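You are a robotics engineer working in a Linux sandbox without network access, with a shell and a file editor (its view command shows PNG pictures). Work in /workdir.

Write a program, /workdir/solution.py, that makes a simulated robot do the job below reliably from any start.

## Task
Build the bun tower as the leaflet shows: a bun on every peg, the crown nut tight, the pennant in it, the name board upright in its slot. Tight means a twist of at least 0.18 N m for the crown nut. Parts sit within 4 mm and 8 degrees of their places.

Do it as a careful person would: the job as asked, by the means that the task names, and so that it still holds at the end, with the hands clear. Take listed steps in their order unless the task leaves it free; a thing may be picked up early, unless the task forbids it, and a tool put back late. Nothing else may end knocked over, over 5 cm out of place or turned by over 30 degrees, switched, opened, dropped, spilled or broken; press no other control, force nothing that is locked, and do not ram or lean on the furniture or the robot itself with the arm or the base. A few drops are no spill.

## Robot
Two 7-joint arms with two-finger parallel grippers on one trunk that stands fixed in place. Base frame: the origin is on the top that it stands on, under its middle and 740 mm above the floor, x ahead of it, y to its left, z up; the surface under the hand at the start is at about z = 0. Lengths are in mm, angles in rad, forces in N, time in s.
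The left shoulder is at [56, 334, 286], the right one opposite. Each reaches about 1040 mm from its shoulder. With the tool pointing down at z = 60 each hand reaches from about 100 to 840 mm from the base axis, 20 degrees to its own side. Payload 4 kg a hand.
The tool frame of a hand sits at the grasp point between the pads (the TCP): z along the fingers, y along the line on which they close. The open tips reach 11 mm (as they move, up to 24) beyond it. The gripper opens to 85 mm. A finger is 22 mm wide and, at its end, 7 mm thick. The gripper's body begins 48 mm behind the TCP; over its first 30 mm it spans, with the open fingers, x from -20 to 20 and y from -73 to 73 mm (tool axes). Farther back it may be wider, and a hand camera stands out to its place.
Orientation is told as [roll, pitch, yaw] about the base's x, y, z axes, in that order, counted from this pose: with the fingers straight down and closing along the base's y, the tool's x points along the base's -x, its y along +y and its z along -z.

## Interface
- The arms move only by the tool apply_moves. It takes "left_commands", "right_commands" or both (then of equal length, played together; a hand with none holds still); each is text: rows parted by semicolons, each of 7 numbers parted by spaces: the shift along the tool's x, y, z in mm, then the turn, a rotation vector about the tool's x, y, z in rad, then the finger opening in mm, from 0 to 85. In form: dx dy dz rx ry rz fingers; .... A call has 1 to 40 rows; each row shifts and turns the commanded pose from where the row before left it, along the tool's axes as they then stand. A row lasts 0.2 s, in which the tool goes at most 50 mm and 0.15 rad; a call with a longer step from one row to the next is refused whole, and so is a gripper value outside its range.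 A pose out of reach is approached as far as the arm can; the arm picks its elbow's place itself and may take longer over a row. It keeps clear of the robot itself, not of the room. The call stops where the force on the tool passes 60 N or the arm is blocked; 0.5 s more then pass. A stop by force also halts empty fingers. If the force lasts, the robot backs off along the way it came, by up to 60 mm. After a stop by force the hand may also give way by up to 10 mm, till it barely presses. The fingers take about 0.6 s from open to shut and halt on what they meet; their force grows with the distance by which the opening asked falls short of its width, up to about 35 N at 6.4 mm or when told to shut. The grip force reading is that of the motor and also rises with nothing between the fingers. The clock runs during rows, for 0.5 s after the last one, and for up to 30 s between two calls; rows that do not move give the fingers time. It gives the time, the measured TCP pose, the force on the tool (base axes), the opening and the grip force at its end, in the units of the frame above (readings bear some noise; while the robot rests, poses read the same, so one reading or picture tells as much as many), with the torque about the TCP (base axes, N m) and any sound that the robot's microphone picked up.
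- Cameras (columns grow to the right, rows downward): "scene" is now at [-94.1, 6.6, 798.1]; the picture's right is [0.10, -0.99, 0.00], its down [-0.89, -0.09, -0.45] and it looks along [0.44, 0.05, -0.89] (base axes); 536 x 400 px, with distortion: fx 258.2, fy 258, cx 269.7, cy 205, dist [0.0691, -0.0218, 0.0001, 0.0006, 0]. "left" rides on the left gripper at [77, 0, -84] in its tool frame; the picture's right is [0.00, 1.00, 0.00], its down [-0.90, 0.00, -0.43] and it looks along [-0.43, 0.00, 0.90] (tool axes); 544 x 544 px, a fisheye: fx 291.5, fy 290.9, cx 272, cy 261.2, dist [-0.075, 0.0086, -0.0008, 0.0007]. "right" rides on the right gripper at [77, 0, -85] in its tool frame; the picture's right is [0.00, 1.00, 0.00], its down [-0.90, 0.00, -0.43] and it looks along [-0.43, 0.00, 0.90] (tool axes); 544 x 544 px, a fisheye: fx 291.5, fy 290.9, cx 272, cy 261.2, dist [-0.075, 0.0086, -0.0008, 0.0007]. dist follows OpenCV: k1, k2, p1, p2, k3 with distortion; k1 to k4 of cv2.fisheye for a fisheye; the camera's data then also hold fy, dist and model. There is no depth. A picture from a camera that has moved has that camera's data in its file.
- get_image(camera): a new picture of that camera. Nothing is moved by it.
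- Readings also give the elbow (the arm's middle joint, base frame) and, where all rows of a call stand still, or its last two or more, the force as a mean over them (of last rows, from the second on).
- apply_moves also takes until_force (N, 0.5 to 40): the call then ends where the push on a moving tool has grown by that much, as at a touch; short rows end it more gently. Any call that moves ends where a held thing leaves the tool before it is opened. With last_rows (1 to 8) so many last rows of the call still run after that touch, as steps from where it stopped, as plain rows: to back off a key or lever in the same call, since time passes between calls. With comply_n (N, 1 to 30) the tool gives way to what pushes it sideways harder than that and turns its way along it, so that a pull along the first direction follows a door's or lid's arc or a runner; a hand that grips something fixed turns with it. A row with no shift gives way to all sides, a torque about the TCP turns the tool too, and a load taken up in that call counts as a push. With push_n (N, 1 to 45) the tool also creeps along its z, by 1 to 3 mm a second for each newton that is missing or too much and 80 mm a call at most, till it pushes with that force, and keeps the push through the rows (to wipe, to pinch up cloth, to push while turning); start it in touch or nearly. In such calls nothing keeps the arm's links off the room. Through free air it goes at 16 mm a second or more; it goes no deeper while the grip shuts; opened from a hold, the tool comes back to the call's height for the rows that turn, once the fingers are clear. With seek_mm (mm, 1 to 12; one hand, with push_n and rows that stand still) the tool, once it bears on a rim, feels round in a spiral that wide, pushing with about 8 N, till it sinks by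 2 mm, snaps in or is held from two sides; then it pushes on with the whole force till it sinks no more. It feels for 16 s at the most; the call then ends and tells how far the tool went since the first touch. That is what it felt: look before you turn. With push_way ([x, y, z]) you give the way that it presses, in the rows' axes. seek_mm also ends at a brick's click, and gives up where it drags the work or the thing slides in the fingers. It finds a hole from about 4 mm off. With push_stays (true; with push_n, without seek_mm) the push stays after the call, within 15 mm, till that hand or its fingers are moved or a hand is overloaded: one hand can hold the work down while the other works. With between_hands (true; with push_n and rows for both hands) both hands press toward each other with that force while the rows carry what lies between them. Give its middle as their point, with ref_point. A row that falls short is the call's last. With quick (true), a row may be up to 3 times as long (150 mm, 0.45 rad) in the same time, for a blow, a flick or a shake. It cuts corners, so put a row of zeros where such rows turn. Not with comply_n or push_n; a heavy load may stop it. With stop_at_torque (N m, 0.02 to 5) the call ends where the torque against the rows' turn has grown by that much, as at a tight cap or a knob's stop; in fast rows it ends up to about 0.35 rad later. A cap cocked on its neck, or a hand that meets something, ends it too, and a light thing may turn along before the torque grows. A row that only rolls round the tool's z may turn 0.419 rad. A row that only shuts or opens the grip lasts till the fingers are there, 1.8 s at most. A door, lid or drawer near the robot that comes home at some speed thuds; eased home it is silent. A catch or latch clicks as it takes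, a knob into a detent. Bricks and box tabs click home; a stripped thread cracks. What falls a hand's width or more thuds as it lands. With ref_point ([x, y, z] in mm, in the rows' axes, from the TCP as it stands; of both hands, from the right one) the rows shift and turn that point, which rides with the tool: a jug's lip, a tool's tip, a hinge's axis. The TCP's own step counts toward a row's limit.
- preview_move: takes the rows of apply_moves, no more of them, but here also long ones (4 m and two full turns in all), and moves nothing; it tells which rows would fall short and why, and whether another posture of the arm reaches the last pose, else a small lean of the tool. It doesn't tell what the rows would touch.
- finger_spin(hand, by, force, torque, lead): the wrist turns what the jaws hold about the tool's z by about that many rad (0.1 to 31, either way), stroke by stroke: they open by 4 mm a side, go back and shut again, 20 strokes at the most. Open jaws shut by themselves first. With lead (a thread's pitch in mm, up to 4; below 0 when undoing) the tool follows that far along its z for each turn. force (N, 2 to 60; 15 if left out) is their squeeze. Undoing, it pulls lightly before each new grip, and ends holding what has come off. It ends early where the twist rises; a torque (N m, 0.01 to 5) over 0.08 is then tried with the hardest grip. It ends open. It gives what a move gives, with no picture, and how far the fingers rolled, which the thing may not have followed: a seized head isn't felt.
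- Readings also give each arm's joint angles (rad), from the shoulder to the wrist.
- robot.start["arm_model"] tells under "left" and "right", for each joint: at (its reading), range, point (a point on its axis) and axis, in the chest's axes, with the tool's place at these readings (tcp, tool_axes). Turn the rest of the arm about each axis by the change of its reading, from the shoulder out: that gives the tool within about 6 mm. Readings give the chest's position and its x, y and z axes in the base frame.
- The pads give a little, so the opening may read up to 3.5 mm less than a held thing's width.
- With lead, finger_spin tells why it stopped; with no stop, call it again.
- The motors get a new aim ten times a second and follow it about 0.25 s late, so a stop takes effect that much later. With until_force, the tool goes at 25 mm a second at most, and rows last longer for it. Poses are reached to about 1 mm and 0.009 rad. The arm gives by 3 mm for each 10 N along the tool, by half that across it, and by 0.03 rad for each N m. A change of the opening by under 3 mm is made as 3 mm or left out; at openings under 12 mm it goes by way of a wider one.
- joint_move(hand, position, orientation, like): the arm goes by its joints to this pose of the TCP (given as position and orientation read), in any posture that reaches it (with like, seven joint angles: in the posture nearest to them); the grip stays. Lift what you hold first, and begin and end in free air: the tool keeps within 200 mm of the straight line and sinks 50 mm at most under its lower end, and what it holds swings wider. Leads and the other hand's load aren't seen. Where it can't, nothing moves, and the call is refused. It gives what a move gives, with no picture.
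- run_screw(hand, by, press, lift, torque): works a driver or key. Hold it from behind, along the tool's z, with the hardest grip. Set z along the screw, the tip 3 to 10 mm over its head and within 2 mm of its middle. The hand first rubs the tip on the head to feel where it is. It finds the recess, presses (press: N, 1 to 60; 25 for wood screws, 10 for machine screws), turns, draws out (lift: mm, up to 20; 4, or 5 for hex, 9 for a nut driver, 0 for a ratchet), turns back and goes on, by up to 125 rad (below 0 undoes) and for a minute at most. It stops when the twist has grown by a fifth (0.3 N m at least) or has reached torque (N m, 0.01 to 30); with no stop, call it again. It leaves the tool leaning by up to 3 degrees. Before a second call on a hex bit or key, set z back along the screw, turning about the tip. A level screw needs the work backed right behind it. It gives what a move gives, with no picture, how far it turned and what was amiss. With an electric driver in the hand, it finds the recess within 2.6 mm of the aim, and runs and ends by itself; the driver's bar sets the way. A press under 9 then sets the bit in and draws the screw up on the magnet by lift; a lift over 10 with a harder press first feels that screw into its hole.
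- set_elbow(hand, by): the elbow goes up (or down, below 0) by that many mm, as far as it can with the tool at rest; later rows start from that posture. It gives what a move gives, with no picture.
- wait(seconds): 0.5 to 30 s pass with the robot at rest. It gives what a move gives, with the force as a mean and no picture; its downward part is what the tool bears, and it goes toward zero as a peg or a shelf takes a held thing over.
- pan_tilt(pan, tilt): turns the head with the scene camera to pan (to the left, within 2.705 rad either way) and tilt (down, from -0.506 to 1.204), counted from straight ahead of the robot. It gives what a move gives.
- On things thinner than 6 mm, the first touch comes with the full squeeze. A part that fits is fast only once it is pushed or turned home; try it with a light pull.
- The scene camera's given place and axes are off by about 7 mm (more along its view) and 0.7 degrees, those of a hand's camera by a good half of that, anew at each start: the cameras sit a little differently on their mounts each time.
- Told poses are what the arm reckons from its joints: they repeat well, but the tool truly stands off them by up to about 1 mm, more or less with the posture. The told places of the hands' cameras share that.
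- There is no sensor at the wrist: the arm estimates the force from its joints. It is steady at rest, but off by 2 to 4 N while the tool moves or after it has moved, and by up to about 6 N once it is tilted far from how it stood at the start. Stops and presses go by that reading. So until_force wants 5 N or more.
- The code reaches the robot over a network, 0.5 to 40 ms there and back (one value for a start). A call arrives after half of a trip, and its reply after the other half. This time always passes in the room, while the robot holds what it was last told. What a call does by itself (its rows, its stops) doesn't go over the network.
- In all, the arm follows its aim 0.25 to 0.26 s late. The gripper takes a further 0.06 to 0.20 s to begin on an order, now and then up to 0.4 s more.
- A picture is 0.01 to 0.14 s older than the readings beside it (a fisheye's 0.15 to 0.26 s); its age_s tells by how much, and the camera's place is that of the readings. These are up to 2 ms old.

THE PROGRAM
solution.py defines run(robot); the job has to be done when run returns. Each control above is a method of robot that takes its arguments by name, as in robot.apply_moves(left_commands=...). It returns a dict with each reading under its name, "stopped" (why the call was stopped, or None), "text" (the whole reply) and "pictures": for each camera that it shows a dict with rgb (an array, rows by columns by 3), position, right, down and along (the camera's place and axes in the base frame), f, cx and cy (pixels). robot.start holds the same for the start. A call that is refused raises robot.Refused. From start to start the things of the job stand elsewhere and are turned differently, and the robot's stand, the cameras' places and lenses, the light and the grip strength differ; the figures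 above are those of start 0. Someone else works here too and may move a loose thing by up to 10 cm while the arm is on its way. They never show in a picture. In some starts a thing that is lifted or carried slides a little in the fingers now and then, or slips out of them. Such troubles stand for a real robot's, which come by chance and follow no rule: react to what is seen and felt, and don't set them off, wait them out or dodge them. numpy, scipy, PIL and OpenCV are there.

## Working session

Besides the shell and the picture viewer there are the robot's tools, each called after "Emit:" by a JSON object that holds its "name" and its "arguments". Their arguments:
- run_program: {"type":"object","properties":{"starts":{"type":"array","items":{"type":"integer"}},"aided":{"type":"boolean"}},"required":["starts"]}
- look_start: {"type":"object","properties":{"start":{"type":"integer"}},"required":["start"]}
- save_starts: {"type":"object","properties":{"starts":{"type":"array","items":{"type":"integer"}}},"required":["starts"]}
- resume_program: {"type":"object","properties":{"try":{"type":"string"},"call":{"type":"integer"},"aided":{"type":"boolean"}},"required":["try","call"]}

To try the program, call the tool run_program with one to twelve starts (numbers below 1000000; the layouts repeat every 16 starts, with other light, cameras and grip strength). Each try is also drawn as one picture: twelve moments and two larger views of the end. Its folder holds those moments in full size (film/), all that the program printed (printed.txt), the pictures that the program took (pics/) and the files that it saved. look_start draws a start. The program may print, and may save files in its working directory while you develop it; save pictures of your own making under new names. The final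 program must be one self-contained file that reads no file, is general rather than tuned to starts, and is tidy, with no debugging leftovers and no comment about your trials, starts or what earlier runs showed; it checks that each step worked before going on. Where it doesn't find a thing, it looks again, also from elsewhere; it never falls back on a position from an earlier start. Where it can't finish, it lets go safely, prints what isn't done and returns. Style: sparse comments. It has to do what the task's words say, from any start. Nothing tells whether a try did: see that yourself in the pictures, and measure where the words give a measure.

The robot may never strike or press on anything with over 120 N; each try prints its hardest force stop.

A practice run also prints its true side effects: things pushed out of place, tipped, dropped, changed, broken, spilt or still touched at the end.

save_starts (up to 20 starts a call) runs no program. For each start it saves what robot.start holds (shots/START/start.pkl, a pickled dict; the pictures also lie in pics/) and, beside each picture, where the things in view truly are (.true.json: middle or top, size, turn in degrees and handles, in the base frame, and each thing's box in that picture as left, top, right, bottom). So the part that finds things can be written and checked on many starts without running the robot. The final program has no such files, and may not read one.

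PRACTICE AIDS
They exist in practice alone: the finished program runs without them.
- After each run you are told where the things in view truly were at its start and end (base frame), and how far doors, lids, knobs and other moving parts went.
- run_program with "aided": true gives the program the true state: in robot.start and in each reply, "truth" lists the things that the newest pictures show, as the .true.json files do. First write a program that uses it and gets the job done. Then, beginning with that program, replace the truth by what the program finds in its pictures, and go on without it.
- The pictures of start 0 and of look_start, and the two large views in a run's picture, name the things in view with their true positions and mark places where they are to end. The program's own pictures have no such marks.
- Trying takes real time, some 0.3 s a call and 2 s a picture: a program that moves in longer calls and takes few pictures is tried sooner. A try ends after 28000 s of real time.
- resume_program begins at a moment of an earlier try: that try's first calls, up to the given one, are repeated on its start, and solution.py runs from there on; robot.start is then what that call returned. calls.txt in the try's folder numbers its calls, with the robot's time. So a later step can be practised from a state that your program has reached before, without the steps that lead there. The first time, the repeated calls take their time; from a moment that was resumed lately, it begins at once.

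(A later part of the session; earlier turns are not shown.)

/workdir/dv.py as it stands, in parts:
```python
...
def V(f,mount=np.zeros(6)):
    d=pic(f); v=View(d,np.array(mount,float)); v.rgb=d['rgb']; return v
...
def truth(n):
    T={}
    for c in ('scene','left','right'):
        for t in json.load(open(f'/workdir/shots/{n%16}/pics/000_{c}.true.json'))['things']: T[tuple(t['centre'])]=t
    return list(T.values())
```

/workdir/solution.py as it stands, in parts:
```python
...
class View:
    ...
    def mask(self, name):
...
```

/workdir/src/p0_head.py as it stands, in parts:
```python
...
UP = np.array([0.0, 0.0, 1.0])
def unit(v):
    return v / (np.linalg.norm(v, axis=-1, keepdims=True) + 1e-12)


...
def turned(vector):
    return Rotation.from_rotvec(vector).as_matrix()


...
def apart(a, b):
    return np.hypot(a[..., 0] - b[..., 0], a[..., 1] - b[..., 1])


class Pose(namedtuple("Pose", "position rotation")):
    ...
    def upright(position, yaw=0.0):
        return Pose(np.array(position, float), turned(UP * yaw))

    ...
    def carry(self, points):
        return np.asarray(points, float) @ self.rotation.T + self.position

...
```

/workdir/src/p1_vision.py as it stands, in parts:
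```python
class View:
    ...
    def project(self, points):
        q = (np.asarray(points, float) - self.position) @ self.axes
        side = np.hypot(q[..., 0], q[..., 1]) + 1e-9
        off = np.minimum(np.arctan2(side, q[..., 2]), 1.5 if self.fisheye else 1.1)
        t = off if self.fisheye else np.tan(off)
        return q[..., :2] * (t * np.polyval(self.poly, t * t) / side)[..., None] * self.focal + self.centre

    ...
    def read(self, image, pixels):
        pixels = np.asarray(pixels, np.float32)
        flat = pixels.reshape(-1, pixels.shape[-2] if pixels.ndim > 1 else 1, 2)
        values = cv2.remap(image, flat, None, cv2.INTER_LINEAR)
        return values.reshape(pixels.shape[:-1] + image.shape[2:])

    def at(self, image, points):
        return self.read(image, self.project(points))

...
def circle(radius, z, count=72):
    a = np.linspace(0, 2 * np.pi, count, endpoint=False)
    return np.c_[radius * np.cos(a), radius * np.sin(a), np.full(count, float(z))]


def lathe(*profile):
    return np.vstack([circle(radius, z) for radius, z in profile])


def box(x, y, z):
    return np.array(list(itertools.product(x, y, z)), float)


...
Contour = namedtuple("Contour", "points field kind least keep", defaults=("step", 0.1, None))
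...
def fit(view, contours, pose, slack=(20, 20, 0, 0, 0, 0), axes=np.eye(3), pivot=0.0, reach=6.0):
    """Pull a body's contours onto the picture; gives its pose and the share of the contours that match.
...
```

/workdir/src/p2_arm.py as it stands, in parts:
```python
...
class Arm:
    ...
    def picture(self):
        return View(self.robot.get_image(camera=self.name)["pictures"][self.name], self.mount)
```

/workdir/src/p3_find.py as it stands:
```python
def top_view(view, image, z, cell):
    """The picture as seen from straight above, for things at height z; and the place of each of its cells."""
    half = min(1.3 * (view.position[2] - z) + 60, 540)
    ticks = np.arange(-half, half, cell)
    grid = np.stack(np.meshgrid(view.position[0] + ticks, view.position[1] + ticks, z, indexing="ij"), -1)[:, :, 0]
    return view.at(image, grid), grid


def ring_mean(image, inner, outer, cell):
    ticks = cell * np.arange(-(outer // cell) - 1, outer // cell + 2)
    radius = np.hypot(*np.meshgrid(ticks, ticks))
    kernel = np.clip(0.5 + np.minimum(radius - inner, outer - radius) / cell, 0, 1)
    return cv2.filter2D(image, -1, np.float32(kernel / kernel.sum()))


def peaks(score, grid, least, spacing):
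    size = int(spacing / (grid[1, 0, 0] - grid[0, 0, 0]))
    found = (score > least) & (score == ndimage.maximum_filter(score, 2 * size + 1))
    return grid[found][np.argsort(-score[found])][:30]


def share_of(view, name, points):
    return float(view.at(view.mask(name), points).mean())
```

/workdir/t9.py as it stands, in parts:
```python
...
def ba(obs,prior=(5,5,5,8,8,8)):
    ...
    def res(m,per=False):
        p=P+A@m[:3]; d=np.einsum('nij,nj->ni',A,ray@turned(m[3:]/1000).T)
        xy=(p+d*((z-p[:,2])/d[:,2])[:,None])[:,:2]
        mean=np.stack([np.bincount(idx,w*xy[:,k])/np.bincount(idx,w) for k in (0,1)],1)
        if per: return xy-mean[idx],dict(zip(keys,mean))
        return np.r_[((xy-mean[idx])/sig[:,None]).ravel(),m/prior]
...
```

View /workdir/v/a.png

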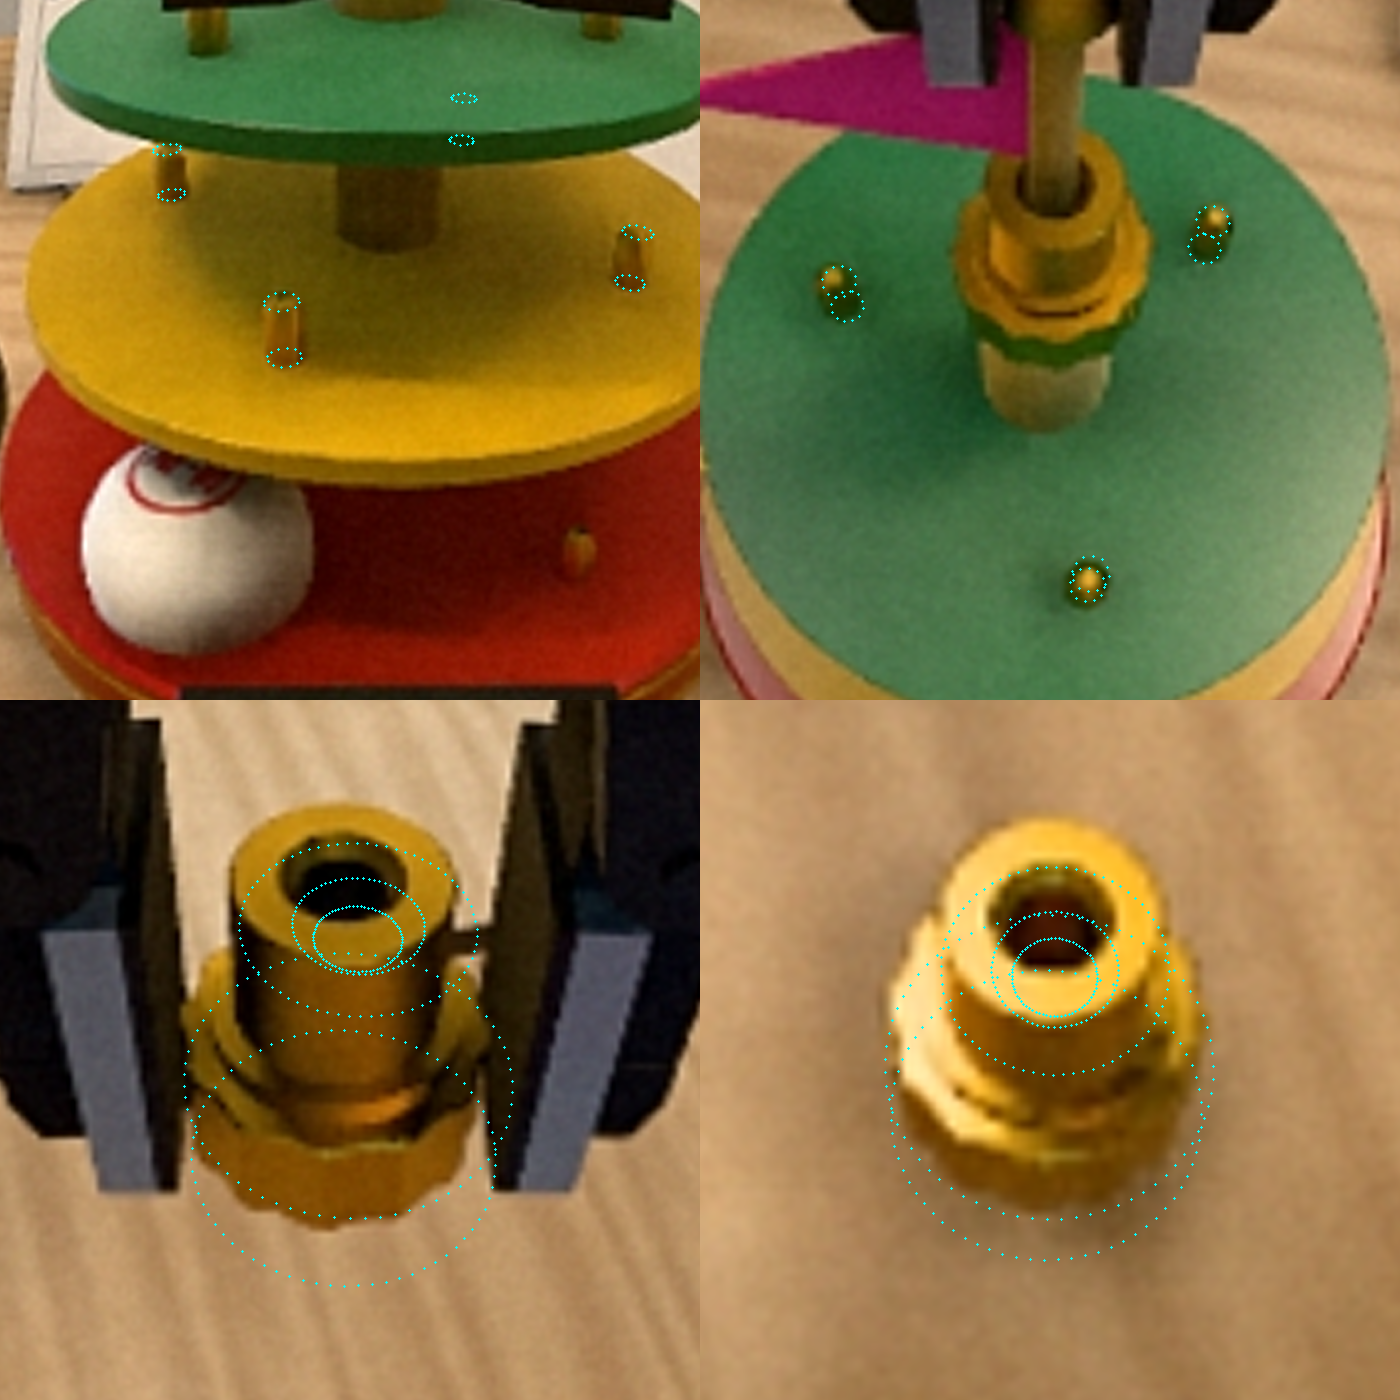

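```bash
cd /workdir
rm src/p3_find.py; cat > src/p3_parts.py <<'EOF'
# A part's own frame has its origin in the middle of its underside and z up.
# body: upright cylinders (x, y, radius, top). entry: how far it slides onto its seat.
Kind = namedtuple("Kind", "name contours body grips opening entry")
# The pads meet the part at `height`, `depth` from their ends, and stay above `floor`.
Grip = namedtuple("Grip", "lean height width depth floor")
Deck = namedtuple("Deck", "kind colour radius seat face pegs circle first")


def grips(leans, *shape):
    return [Grip(lean, *shape) for lean in leans]


def peg_places(count, radius):
    return circle(radius, 0, count)


def disc_body(radius, face, sleeve, count, pegs):
    return [(0, 0, radius, face), (0, 0, 11, sleeve)] + [(x, y, 3, face + 12) for x, y, _ in peg_places(count, pegs)]


STAMP_HEIGHT = 28.8
BUN = Kind("bun", [Contour(circle(11.5, STAMP_HEIGHT), "red", least=0.08)], [(0, 0, 22.5, 20), (0, 0, 16, 31)],
           grips((0, 0.25, -0.25, 0.45, -0.45, 0.6), 9, 44.3, 5, 2.8), 62, 12)
BASE = Kind("base", [Contour(lathe((92, 0), (92, 23), (91, 24)), "red")],
            disc_body(93, 24, 70, 5, 64.5) + [(0, 0, 4, 184)] + [(-105, y, 10, 22) for y in range(-32, 33, 16)],
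            [], 0, 0)
WIDE = Kind("wide tier", [Contour(lathe((76, 0), (76, 6)), "gold")], disc_body(76, 6, 52, 4, 52),
            grips((0.45, -0.45, 0.6), 39, 22, 12, 15), 48, 114)
SMALL = Kind("small tier", [Contour(lathe((64, 0), (64, 6)), "green")], disc_body(64, 6, 52, 3, 40),
             grips((0, 0.25, -0.25, 0.45, -0.45), 39, 22, 12, 15), 48, 62)
NUT_TOP = [Contour(circle(5, 32), "dark"), Contour(lathe((9, 20), (9, 32)), "gold", keep=lambda p: p[:, 2] > 31.9)]
NUT = Kind("crown nut", NUT_TOP + [Contour(lathe((13.6, 0), (13.6, 12)), "gold", keep=lambda p: p[:, 2] < 0.1)],
           [(0, 0, 14.5, 32)], grips((0,), 8, 26.8, 5, 3) + grips((0.3, -0.3, 0.5, 0.65), 25, 18, 7, 16), 50, 4)
FLAG = np.array([(2.8, 0, 26), (2.8, 0, 54), (46, 0, 40)])
KNOB = lathe((3, 55), (6.5, 59), (6.5, 68), (4.3, 72))
PENNANT = Kind("pennant", [Contour(FLAG, "pink", least=0.2), Contour(KNOB, "gold")],
               [(0, 0, 7, 72), (18, 0, 6, 49), (38, 0, 8, 44)], grips((0, 0.25, -0.25), 63.5, 12.9, 8, 55), 36, 18)
BORDER = Contour(box([-2], (-33.5, 33.5), (12.7, 42)), "dark", "line", 0.05)
BOARD = Kind("name board", [Contour(box((-2, 2), (-35, 35), (0, 44)), "dark", least=0.2, keep=lambda p: p[:, 2] > 18)],
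             [(0, y, 8, 44) for y in range(-27, 28, 18)], grips((0.2, 0.1, 0.35, 0, 0.5), 34, 70, 9, 19), 85, 16)
SLOT = Contour(box((-112.5, -97.5), (-39.3, 39.3), (0, 22)), "red", keep=lambda p: p[:, 0] < -98)

DECKS = [Deck(BASE, "red", 92, 0, 24, 5, 64.5, 0), Deck(WIDE, "gold", 76, 70, 6, 4, 52, np.pi / 4),
         Deck(SMALL, "green", 64, 122, 6, 3, 40, 0)]
NUT_LOOSE, NUT_TIGHT, PENNANT_SEAT, BOARD_SEAT = 180.0, 174.0, 188.0, (-105.0, 0.0, 6.0)
PENNANT_IN_RACK, BOARD_IN_RACK = 7.0, 6.0


EOF
cat > src/p4_find.py <<'EOF'
Sighting = namedtuple("Sighting", "kind pose score")
SLIDE_AND_TURN = (8, 8, 0, 0, 0, 0.15)


def top_view(view, z, cell):
    """A grid of places at height z under the camera, and where each of them is in the picture."""
    half = min(1.3 * (view.position[2] - z) + 60, 500)
    ticks = np.arange(-half, half, cell)
    grid = np.stack(np.meshgrid(view.position[0] + ticks, view.position[1] + ticks, z, indexing="ij"), -1)[:, :, 0]
    return grid, view.project(grid)


def ring_mean(image, inner, outer, cell):
    ticks = cell * np.arange(-(outer // cell) - 1, outer // cell + 2)
    radius = np.hypot(*np.meshgrid(ticks, ticks))
    kernel = np.clip(0.5 + np.minimum(radius - (inner or -cell), outer - radius) / cell, 0, 1)
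    return cv2.filter2D(image, -1, np.float32(kernel / kernel.sum()))


def peaks(score, grid, least, spacing, most=30):
    """The best local maxima of a score, as places on the table."""
    size = 2 * int(spacing / (grid[1, 0, 0] - grid[0, 0, 0])) + 1
    found = (score > least) & (score == ndimage.maximum_filter(score, size))
    places = []
    for place in grid[found][np.argsort(-score[found])][:300] * (1, 1, 0):
        if len(places) < most and all(apart(place, other) > spacing for other in places):
            places.append(place)
    return places


def blobs(view, colour, z, inside, outside, least, cell, most=30):
    grid, pixels = top_view(view, z, cell)
    image = view.read(view.mask[colour], pixels)
    score = ring_mean(image, *inside, cell) - ring_mean(image, *outside, cell)
    return peaks(score, grid, least, inside[1] + 8, most)


def best_match(view, probes, place, spread=0, cell=3, yaws=np.linspace(-np.pi, np.pi, 48, endpoint=False)):
    """The upright pose near a place at which probes (colour, weight, points) score highest."""
    ticks = np.arange(-spread, spread + 1, cell)
    places = place + box(ticks, ticks, [0])
    rotations = Rotation.from_rotvec(np.outer(yaws, UP)).as_matrix()
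    score = sum(weight * view.share(colour, places[:, None, None] + points @ rotations.transpose(0, 2, 1))
                for colour, weight, points in probes)
    which, yaw = np.unravel_index(np.argmax(score), score.shape)
    return Pose(places[which], rotations[yaw]), score.max()


def find_buns(view):
    grid, pixels = top_view(view, STAMP_HEIGHT, 1.5)
    red, white = view.read(view.field["red"], pixels), view.read(view.mask["white"], pixels)
    score = (ring_mean(red, 0, 11.5, 1.5) - ring_mean(red, 13, 16, 1.5)) * (ring_mean(white, 13, 17, 1.5) > 0.55)
    for place in peaks(score, grid, 0.06, 20, 60):
        if (view.share("white", circle(17, 22) + place) > 0.65 and view.share("white", circle(34, 12) + place) < 0.32
                and 0.02 < view.share("red", lathe((3, 30), (7, 30), (10.7, 29)) + place) < 0.8):
            pose, share = fit(view, BUN.contours, Pose.upright(place), (3, 3, 0, 0, 0, 0), reach=2)
            if share > 0.5:
                yield Sighting(BUN, pose, share)


def peg_yaw(view, deck, pose, span, taken=()):
    """Turn a deck's pose by up to `span` so that its bare pegs lie on those in the picture."""
    turns = np.arange(-span, span, 0.006)
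    angles = turns[:, None] + [2 * np.pi * peg / deck.pegs for peg in range(deck.pegs) if peg not in taken]
    feet = deck.circle * np.stack([np.cos(angles), np.sin(angles), 0 * angles], -1)
    middle = pose.carry(feet[:, :, None] + np.outer(deck.face + np.array([2.5, 6, 9.5]), UP))
    aside = unit(np.cross(middle - view.position, pose.rotation[:, 2]))
    left, *peg, right = (view.at(view.colour, middle + aside * by) for by in (-5.5, -2, 0, 2, 5.5))

    def unlike(a, b):
        return np.linalg.norm(a - b, axis=-1) / (np.linalg.norm(a + b, axis=-1) + 0.3)

    ridge = np.mean([np.minimum(unlike(part, left), unlike(part, right)) for part in peg], axis=0)
    score = np.clip(ridge - 0.7 * unlike(left, right), 0, 0.15).mean(axis=2).sum(axis=1)
    score = ndimage.gaussian_filter1d(score, 3)
    top = np.clip(score - 0.6 * score.max(), 0, None) * (abs(turns - turns[np.argmax(score)]) < 5 / deck.circle)
    if score.max() < 0.025:
        return None
    return pose @ Pose.upright((0, 0, 0), np.average(turns, weights=top))


def find_discs(view, deck, lift=0.0):
    rims = (15, deck.radius - 6), (deck.radius + 12, deck.radius + 26)
    for place in blobs(view, deck.colour, lift + deck.face, *rims, 0.4, 4, 2):
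        pose, share = fit(view, deck.kind.contours, Pose.upright(place + UP * lift), reach=12)
        if share > 0.45:
            yield pose, share


def find_tier(view, deck):
    for pose, share in find_discs(view, deck):
        pose = peg_yaw(view, deck, pose, np.pi / deck.pegs + 0.1)
        if pose:
            yield Sighting(deck.kind, pose, share)


def find_base(view):
    probes = [("red", 1, box((-110, -100), np.linspace(-36, 36, 9), [21])),
              ("red", -1, box((-110, -100), (-58, -50, 50, 58), [10])), ("red", -1, box([-128], (-30, 0, 30), [0]))]
    for pose, share in find_discs(view, DECKS[0]):
        pose, score = best_match(view, probes, pose.position, yaws=np.linspace(-np.pi, np.pi, 180))
        pose = peg_yaw(view, DECKS[0], pose, 0.15)
        if pose and score > 0.45:
            yield Sighting(BASE, pose, share * score)


def find_nuts(view):
    for place in blobs(view, "brass", 14, (0, 11), (25, 35), 0.5, 2, 6):
        pose, share = fit(view, NUT.contours, Pose.upright(place), (6, 6, 0, 0, 0, 0), reach=4)
        bore, top = (view.at(view.light, pose.carry(circle(*ring, 12))).mean() for ring in ((1.5, 31), (7, 32)))
        if share > 0.5 and bore < 0.6 * top and view.share("brass", pose.carry(circle(7, 32))) > 0.5:
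            yield Sighting(NUT, pose, share)


def find_pennants(view, z=PENNANT_IN_RACK):
    cloth = np.array([(8, 0, 34), (8, 0, 40), (8, 0, 46), (16, 0, 36), (16, 0, 44), (24, 0, 40), (32, 0, 40)])
    probes = [("pink", 1, cloth), ("brass", 1, circle(3, 65, 6)), ("brass", -0.5, circle(13, 65, 8))]
    for place in blobs(view, "pink", z + 40, (0, 10), (35, 45), 0.08, 2, 2):
        pose, score = best_match(view, probes, place + UP * z, 27)
        if score > 1.0:
            pose, share = fit(view, PENNANT.contours, pose, SLIDE_AND_TURN, reach=4)
            if share > 0.4:
                yield Sighting(PENNANT, pose, share)


def find_boards(view, z=BOARD_IN_RACK):
    along = np.linspace(-31, 31, 7)
    probes = [("dark", 1, box([0], along, (41, 44))), ("dark", 0.5, box([0], along, (22, 30))),
              ("dark", -1, box([0], (-41, 41), (36, 44))), ("dark", -0.5, box([0], along, [56])),
              ("wood", 1, box((-45, 45), along[::2], [0]))]
    for place in blobs(view, "dark", z + 30, (0, 30), (65, 85), 0.07, 3, 4):
        if view.share("wood", circle(95, 0) + place) > 0.4:
            pose, score = best_match(view, probes, place + UP * z, 18, yaws=np.linspace(-np.pi / 2, np.pi / 2, 36))
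            if score > 1.4:
                pose, share = fit(view, BOARD.contours, pose, SLIDE_AND_TURN, reach=4)
                if share > 0.5:
                    yield Sighting(BOARD, pose, share)


FINDERS = {BUN.name: find_buns, WIDE.name: lambda view: find_tier(view, DECKS[1]),
           SMALL.name: lambda view: find_tier(view, DECKS[2]), NUT.name: find_nuts,
           PENNANT.name: find_pennants, BOARD.name: find_boards}


def mount_error(marks):
    """How a hand's camera really sits, from marks (key, view, point) that stayed put between its pictures."""
    keys = list({key: None for key, _, _ in marks})
    which = np.array([keys.index(key) for key, _, _ in marks])
    place, axes, ray, z, blur = map(np.array, zip(*(
        (*view.told, ray, z, np.hypot(0.4, 0.3 * size)) for _, view, (ray, z, size) in marks)))

    def misses(mount):
        origin = place + axes @ mount[:3]
        way = np.einsum("nij,nj->ni", axes, ray @ turned(mount[3:] / 1000).T)
        seen = (origin + way * ((z - origin[:, 2]) / way[:, 2])[:, None])[:, :2]
        mean = np.stack([np.bincount(which, c / blur ** 2) / np.bincount(which, blur ** -2) for c in seen.T], 1)
        return np.r_[((seen - mean[which]) / blur[:, None]).ravel(), mount / (5, 5, 10, 8, 8, 8)]

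    rough = least_squares(misses, np.zeros(6), loss="soft_l1", f_scale=3).x
    return least_squares(misses, rough, loss="cauchy", f_scale=2).x


EOF
cat > t12.py <<'EOF'
from dv import *
import time,sys
MS={(3,'left'):[3.1,4.5,3.9,0,3.9,-10.6],(3,'right'):[-.5,-3.1,1.8,1.1,2.3,4],(15,'right'):[.4,3,3.9,-3.7,.6,2.9],(9,'left'):[1,-.2,-17.7,.2,-3.4,3.3],(9,'right'):[1.8,-2.4,2.6,2.4,-3.7,7.6],(6,'left'):[.8,1,-6.8,-.3,-1.5,-5.4],(6,'right'):[7.4,3.5,1.9,-3.5,2.7,-2]}
F=dict(FINDERS); F['base']=find_base
tm={k:0 for k in F};nv=0
for n in (3,15,9,6):
    T=truth(n); out={k:[] for k in F}
    B=np.array([t['centre'] for t in T if 'model' in t['name']])
    for f in sorted(glob.glob(f'runs/014_start{n}/pics/*t.png')):
        v=V(f,MS.get((n,f[:-4].split('_')[-1]),np.zeros(6))); nv+=1
        for k,fn in F.items():
            t=time.time(); out[k]+=[(f.split('/')[-1][1:5],s) for s in fn(v)]; tm[k]+=time.time()-t
    d=np.array([apart(B,s.pose.position) for _,s in out['bun']])
    print(n,'buns seen',np.bincount(d.argmin(1)[d.min(1)<10],minlength=12),'false',[(f,s.pose.position[:2].round()) for (f,s),x in zip(out['bun'],d.min(1)) if x>=10])
    for k,nm,per in (('base','base',360),('wide tier','wide',90),('small tier','small',120),('crown nut','',0),('pennant','pennant',360),('name board','',0)):
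        t=[t for t in T if nm and nm in t['name']]
        print('  ',k,(t[0]['centre'][:2],t[0]['yaw']) if t else '',' '.join(f'{f}({s.pose.position[0]:.1f},{s.pose.position[1]:.1f},{np.degrees(s.pose.yaw):.1f}|{s.score:.2f})' for f,s in out[k]))
print({k:round(t/nv,2) for k,t in tm.items()})
EOF
python3 t12.py
```

```text
3 buns seen [2 7 5 7 7 5 6 5 7 7 6 6] false []
   base ([195.0, -65.0], -84.0) 15_r(205.1,-66.1,5.6|0.74)
   wide tier ([271.0, -305.0], -87.0) 00_l(271.9,-304.9,48.0|0.56) 00_r(269.6,-307.0,-41.8|0.63) 05_l(270.0,-306.0,-42.3|0.84) 07_l(271.1,-305.4,47.0|0.95) 15_r(271.0,-306.1,48.3|0.94) 17_r(270.0,-307.0,47.4|0.99) 20_r(268.8,-305.7,-42.3|0.99) 22_r(269.0,-305.2,-40.9|0.83) 25_r(268.2,-306.0,-42.1|0.67)
   small tier ([471.0, -399.0], -85.0) 00_r(470.7,-402.9,5.1|0.71) 15_r(470.8,-400.3,5.9|0.78) 17_r(470.3,-401.2,3.6|0.49) 20_r(469.5,-399.4,5.3|1.00) 22_r(469.3,-399.6,4.6|0.99)
   crown nut  00_l(233.9,532.4,0.0|0.56) 00_r(280.1,-453.8,0.0|0.82) 12_l(182.5,1132.7,0.0|0.60) 20_r(279.3,-452.6,0.0|0.89) 22_r(278.3,-451.9,0.0|0.63) 25_r(279.2,-450.7,0.0|0.87)
   pennant ([437.0, -305.0], -3.0) 00_l(418.4,-304.9,-7.4|0.62) 00_r(417.7,-305.8,-0.7|0.76) 05_l(418.4,-304.3,-3.7|0.73) 15_r(418.9,-306.6,3.6|0.88) 17_r(416.6,-306.7,1.3|0.81) 20_r(416.7,-304.1,-5.2|0.63)
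   name board  
15 buns seen [1 2 6 6 3 7 6 3 3 5 1 7] false [('07_l', array([ 463., -188.])), ('07_l', array([245., -73.]))]
   base ([273.0, -572.0], -90.0) 24_r(282.1,-571.8,-0.2|0.36) 27_r(282.8,-571.9,-0.3|0.81)
   wide tier ([43.0, -778.0], 4.0) 24_r(39.9,-780.0,-41.5|0.73) 27_r(42.0,-778.6,48.9|0.96)
   small tier ([291.0, -926.0], -16.0) 00_r(291.1,-928.5,-45.7|0.77) 24_r(288.6,-929.5,-45.8|0.91) 27_r(290.4,-927.7,-46.2|0.90)
   crown nut  
   pennant ([290.0, -807.0], 16.0) 00_r(270.8,-815.5,18.6|0.85) 24_r(268.8,-814.5,16.7|0.81) 27_r(270.7,-814.6,19.1|0.86)
   name board  00_r(249.4,-751.2,16.6|1.00) 24_r(246.8,-749.6,16.4|1.00)
9 buns seen [4 6 2 4 6 5 7 4 6 4 5 6] false []
   base ([374.0, -291.0], -94.0) 00_l(384.7,-292.2,-3.5|0.83) 00_r(383.0,-290.6,-3.4|0.94) 05_l(383.4,-293.5,-3.5|0.71) 16_r(384.6,-293.5,-3.6|0.88) 22_r(383.6,-292.1,-3.1|0.83)
   wide tier ([83.0, -549.0], 47.0) 00_r(81.8,-549.2,0.7|0.62) 22_r(82.5,-549.3,-0.4|0.48) 24_r(78.3,-547.8,4.1|0.75) 27_r(79.8,-548.4,1.8|0.91)
   small tier ([464.0, -673.0], -155.0) 00_r(463.6,-674.1,-64.5|0.97) 22_r(463.5,-673.6,-63.4|0.72) 24_r(462.8,-673.5,-64.3|0.85) 27_r(463.4,-672.6,-64.5|0.99)
   crown nut  00_r(334.8,-726.4,0.0|0.75) 24_r(333.5,-726.1,0.0|0.77)
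   pennant ([369.0, -533.0], -25.0) 00_l(351.2,-528.1,-23.3|0.71) 22_r(350.0,-526.8,-23.0|0.85)
   name board  16_r(379.9,-468.7,-24.4|1.00) 24_r(376.1,-460.6,-24.8|1.00)
6 buns seen [4 5 4 7 5 6 7 3 7 7 4 7] false []
   base ([382.0, -3.0], -95.0) 00_l(391.5,-5.4,-5.7|0.94) 00_r(392.4,-4.8,-4.3|0.78) 05_l(391.3,-5.2,-5.0|0.57) 15_r(392.8,-4.9,-4.9|0.80) 20_r(392.2,-4.4,-5.2|0.56)
   wide tier ([167.0, -204.0], -93.0) 00_l(166.1,-204.7,-48.3|0.85) 00_r(167.6,-204.6,42.0|0.49) 05_l(164.5,-204.6,-49.7|0.72) 07_l(165.5,-203.8,45.8|0.91) 15_r(167.8,-204.1,42.0|0.99) 17_r(166.1,-204.8,-46.8|0.87) 20_r(166.8,-205.1,42.0|0.98) 22_r(166.1,-203.0,-47.0|0.95) 25_r(165.2,-206.7,42.6|0.53)
   small tier ([323.0, -404.0], 153.0) 00_r(323.9,-406.2,2.3|0.93) 15_r(324.0,-406.1,3.4|0.96) 17_r(323.1,-406.5,3.3|0.93) 20_r(323.2,-405.3,3.1|0.98) 22_r(322.8,-403.9,2.7|1.00) 25_r(321.8,-404.7,2.8|0.84)
   crown nut  17_r(289.4,-255.7,0.0|0.79) 20_r(290.4,-254.8,0.0|0.69)
   pennant ([475.0, -282.0], -11.0) 00_r(457.4,-280.2,-9.4|0.93) 05_l(455.3,-278.9,-10.9|0.79) 15_r(458.0,-280.1,-9.9|0.88) 17_r(456.8,-280.5,-8.4|0.94) 20_r(456.8,-278.8,-13.1|0.76)
   name board  00_r(443.6,47.2,53.8|0.58) 22_r(544.2,-934.5,-90.7|0.63)
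{'bun': 0.1, 'wide tier': 0.02, 'small tier': 0.02, 'crown nut': 0.08, 'pennant': 0.06, 'name board': 0.05, 'base': 0.02}
```

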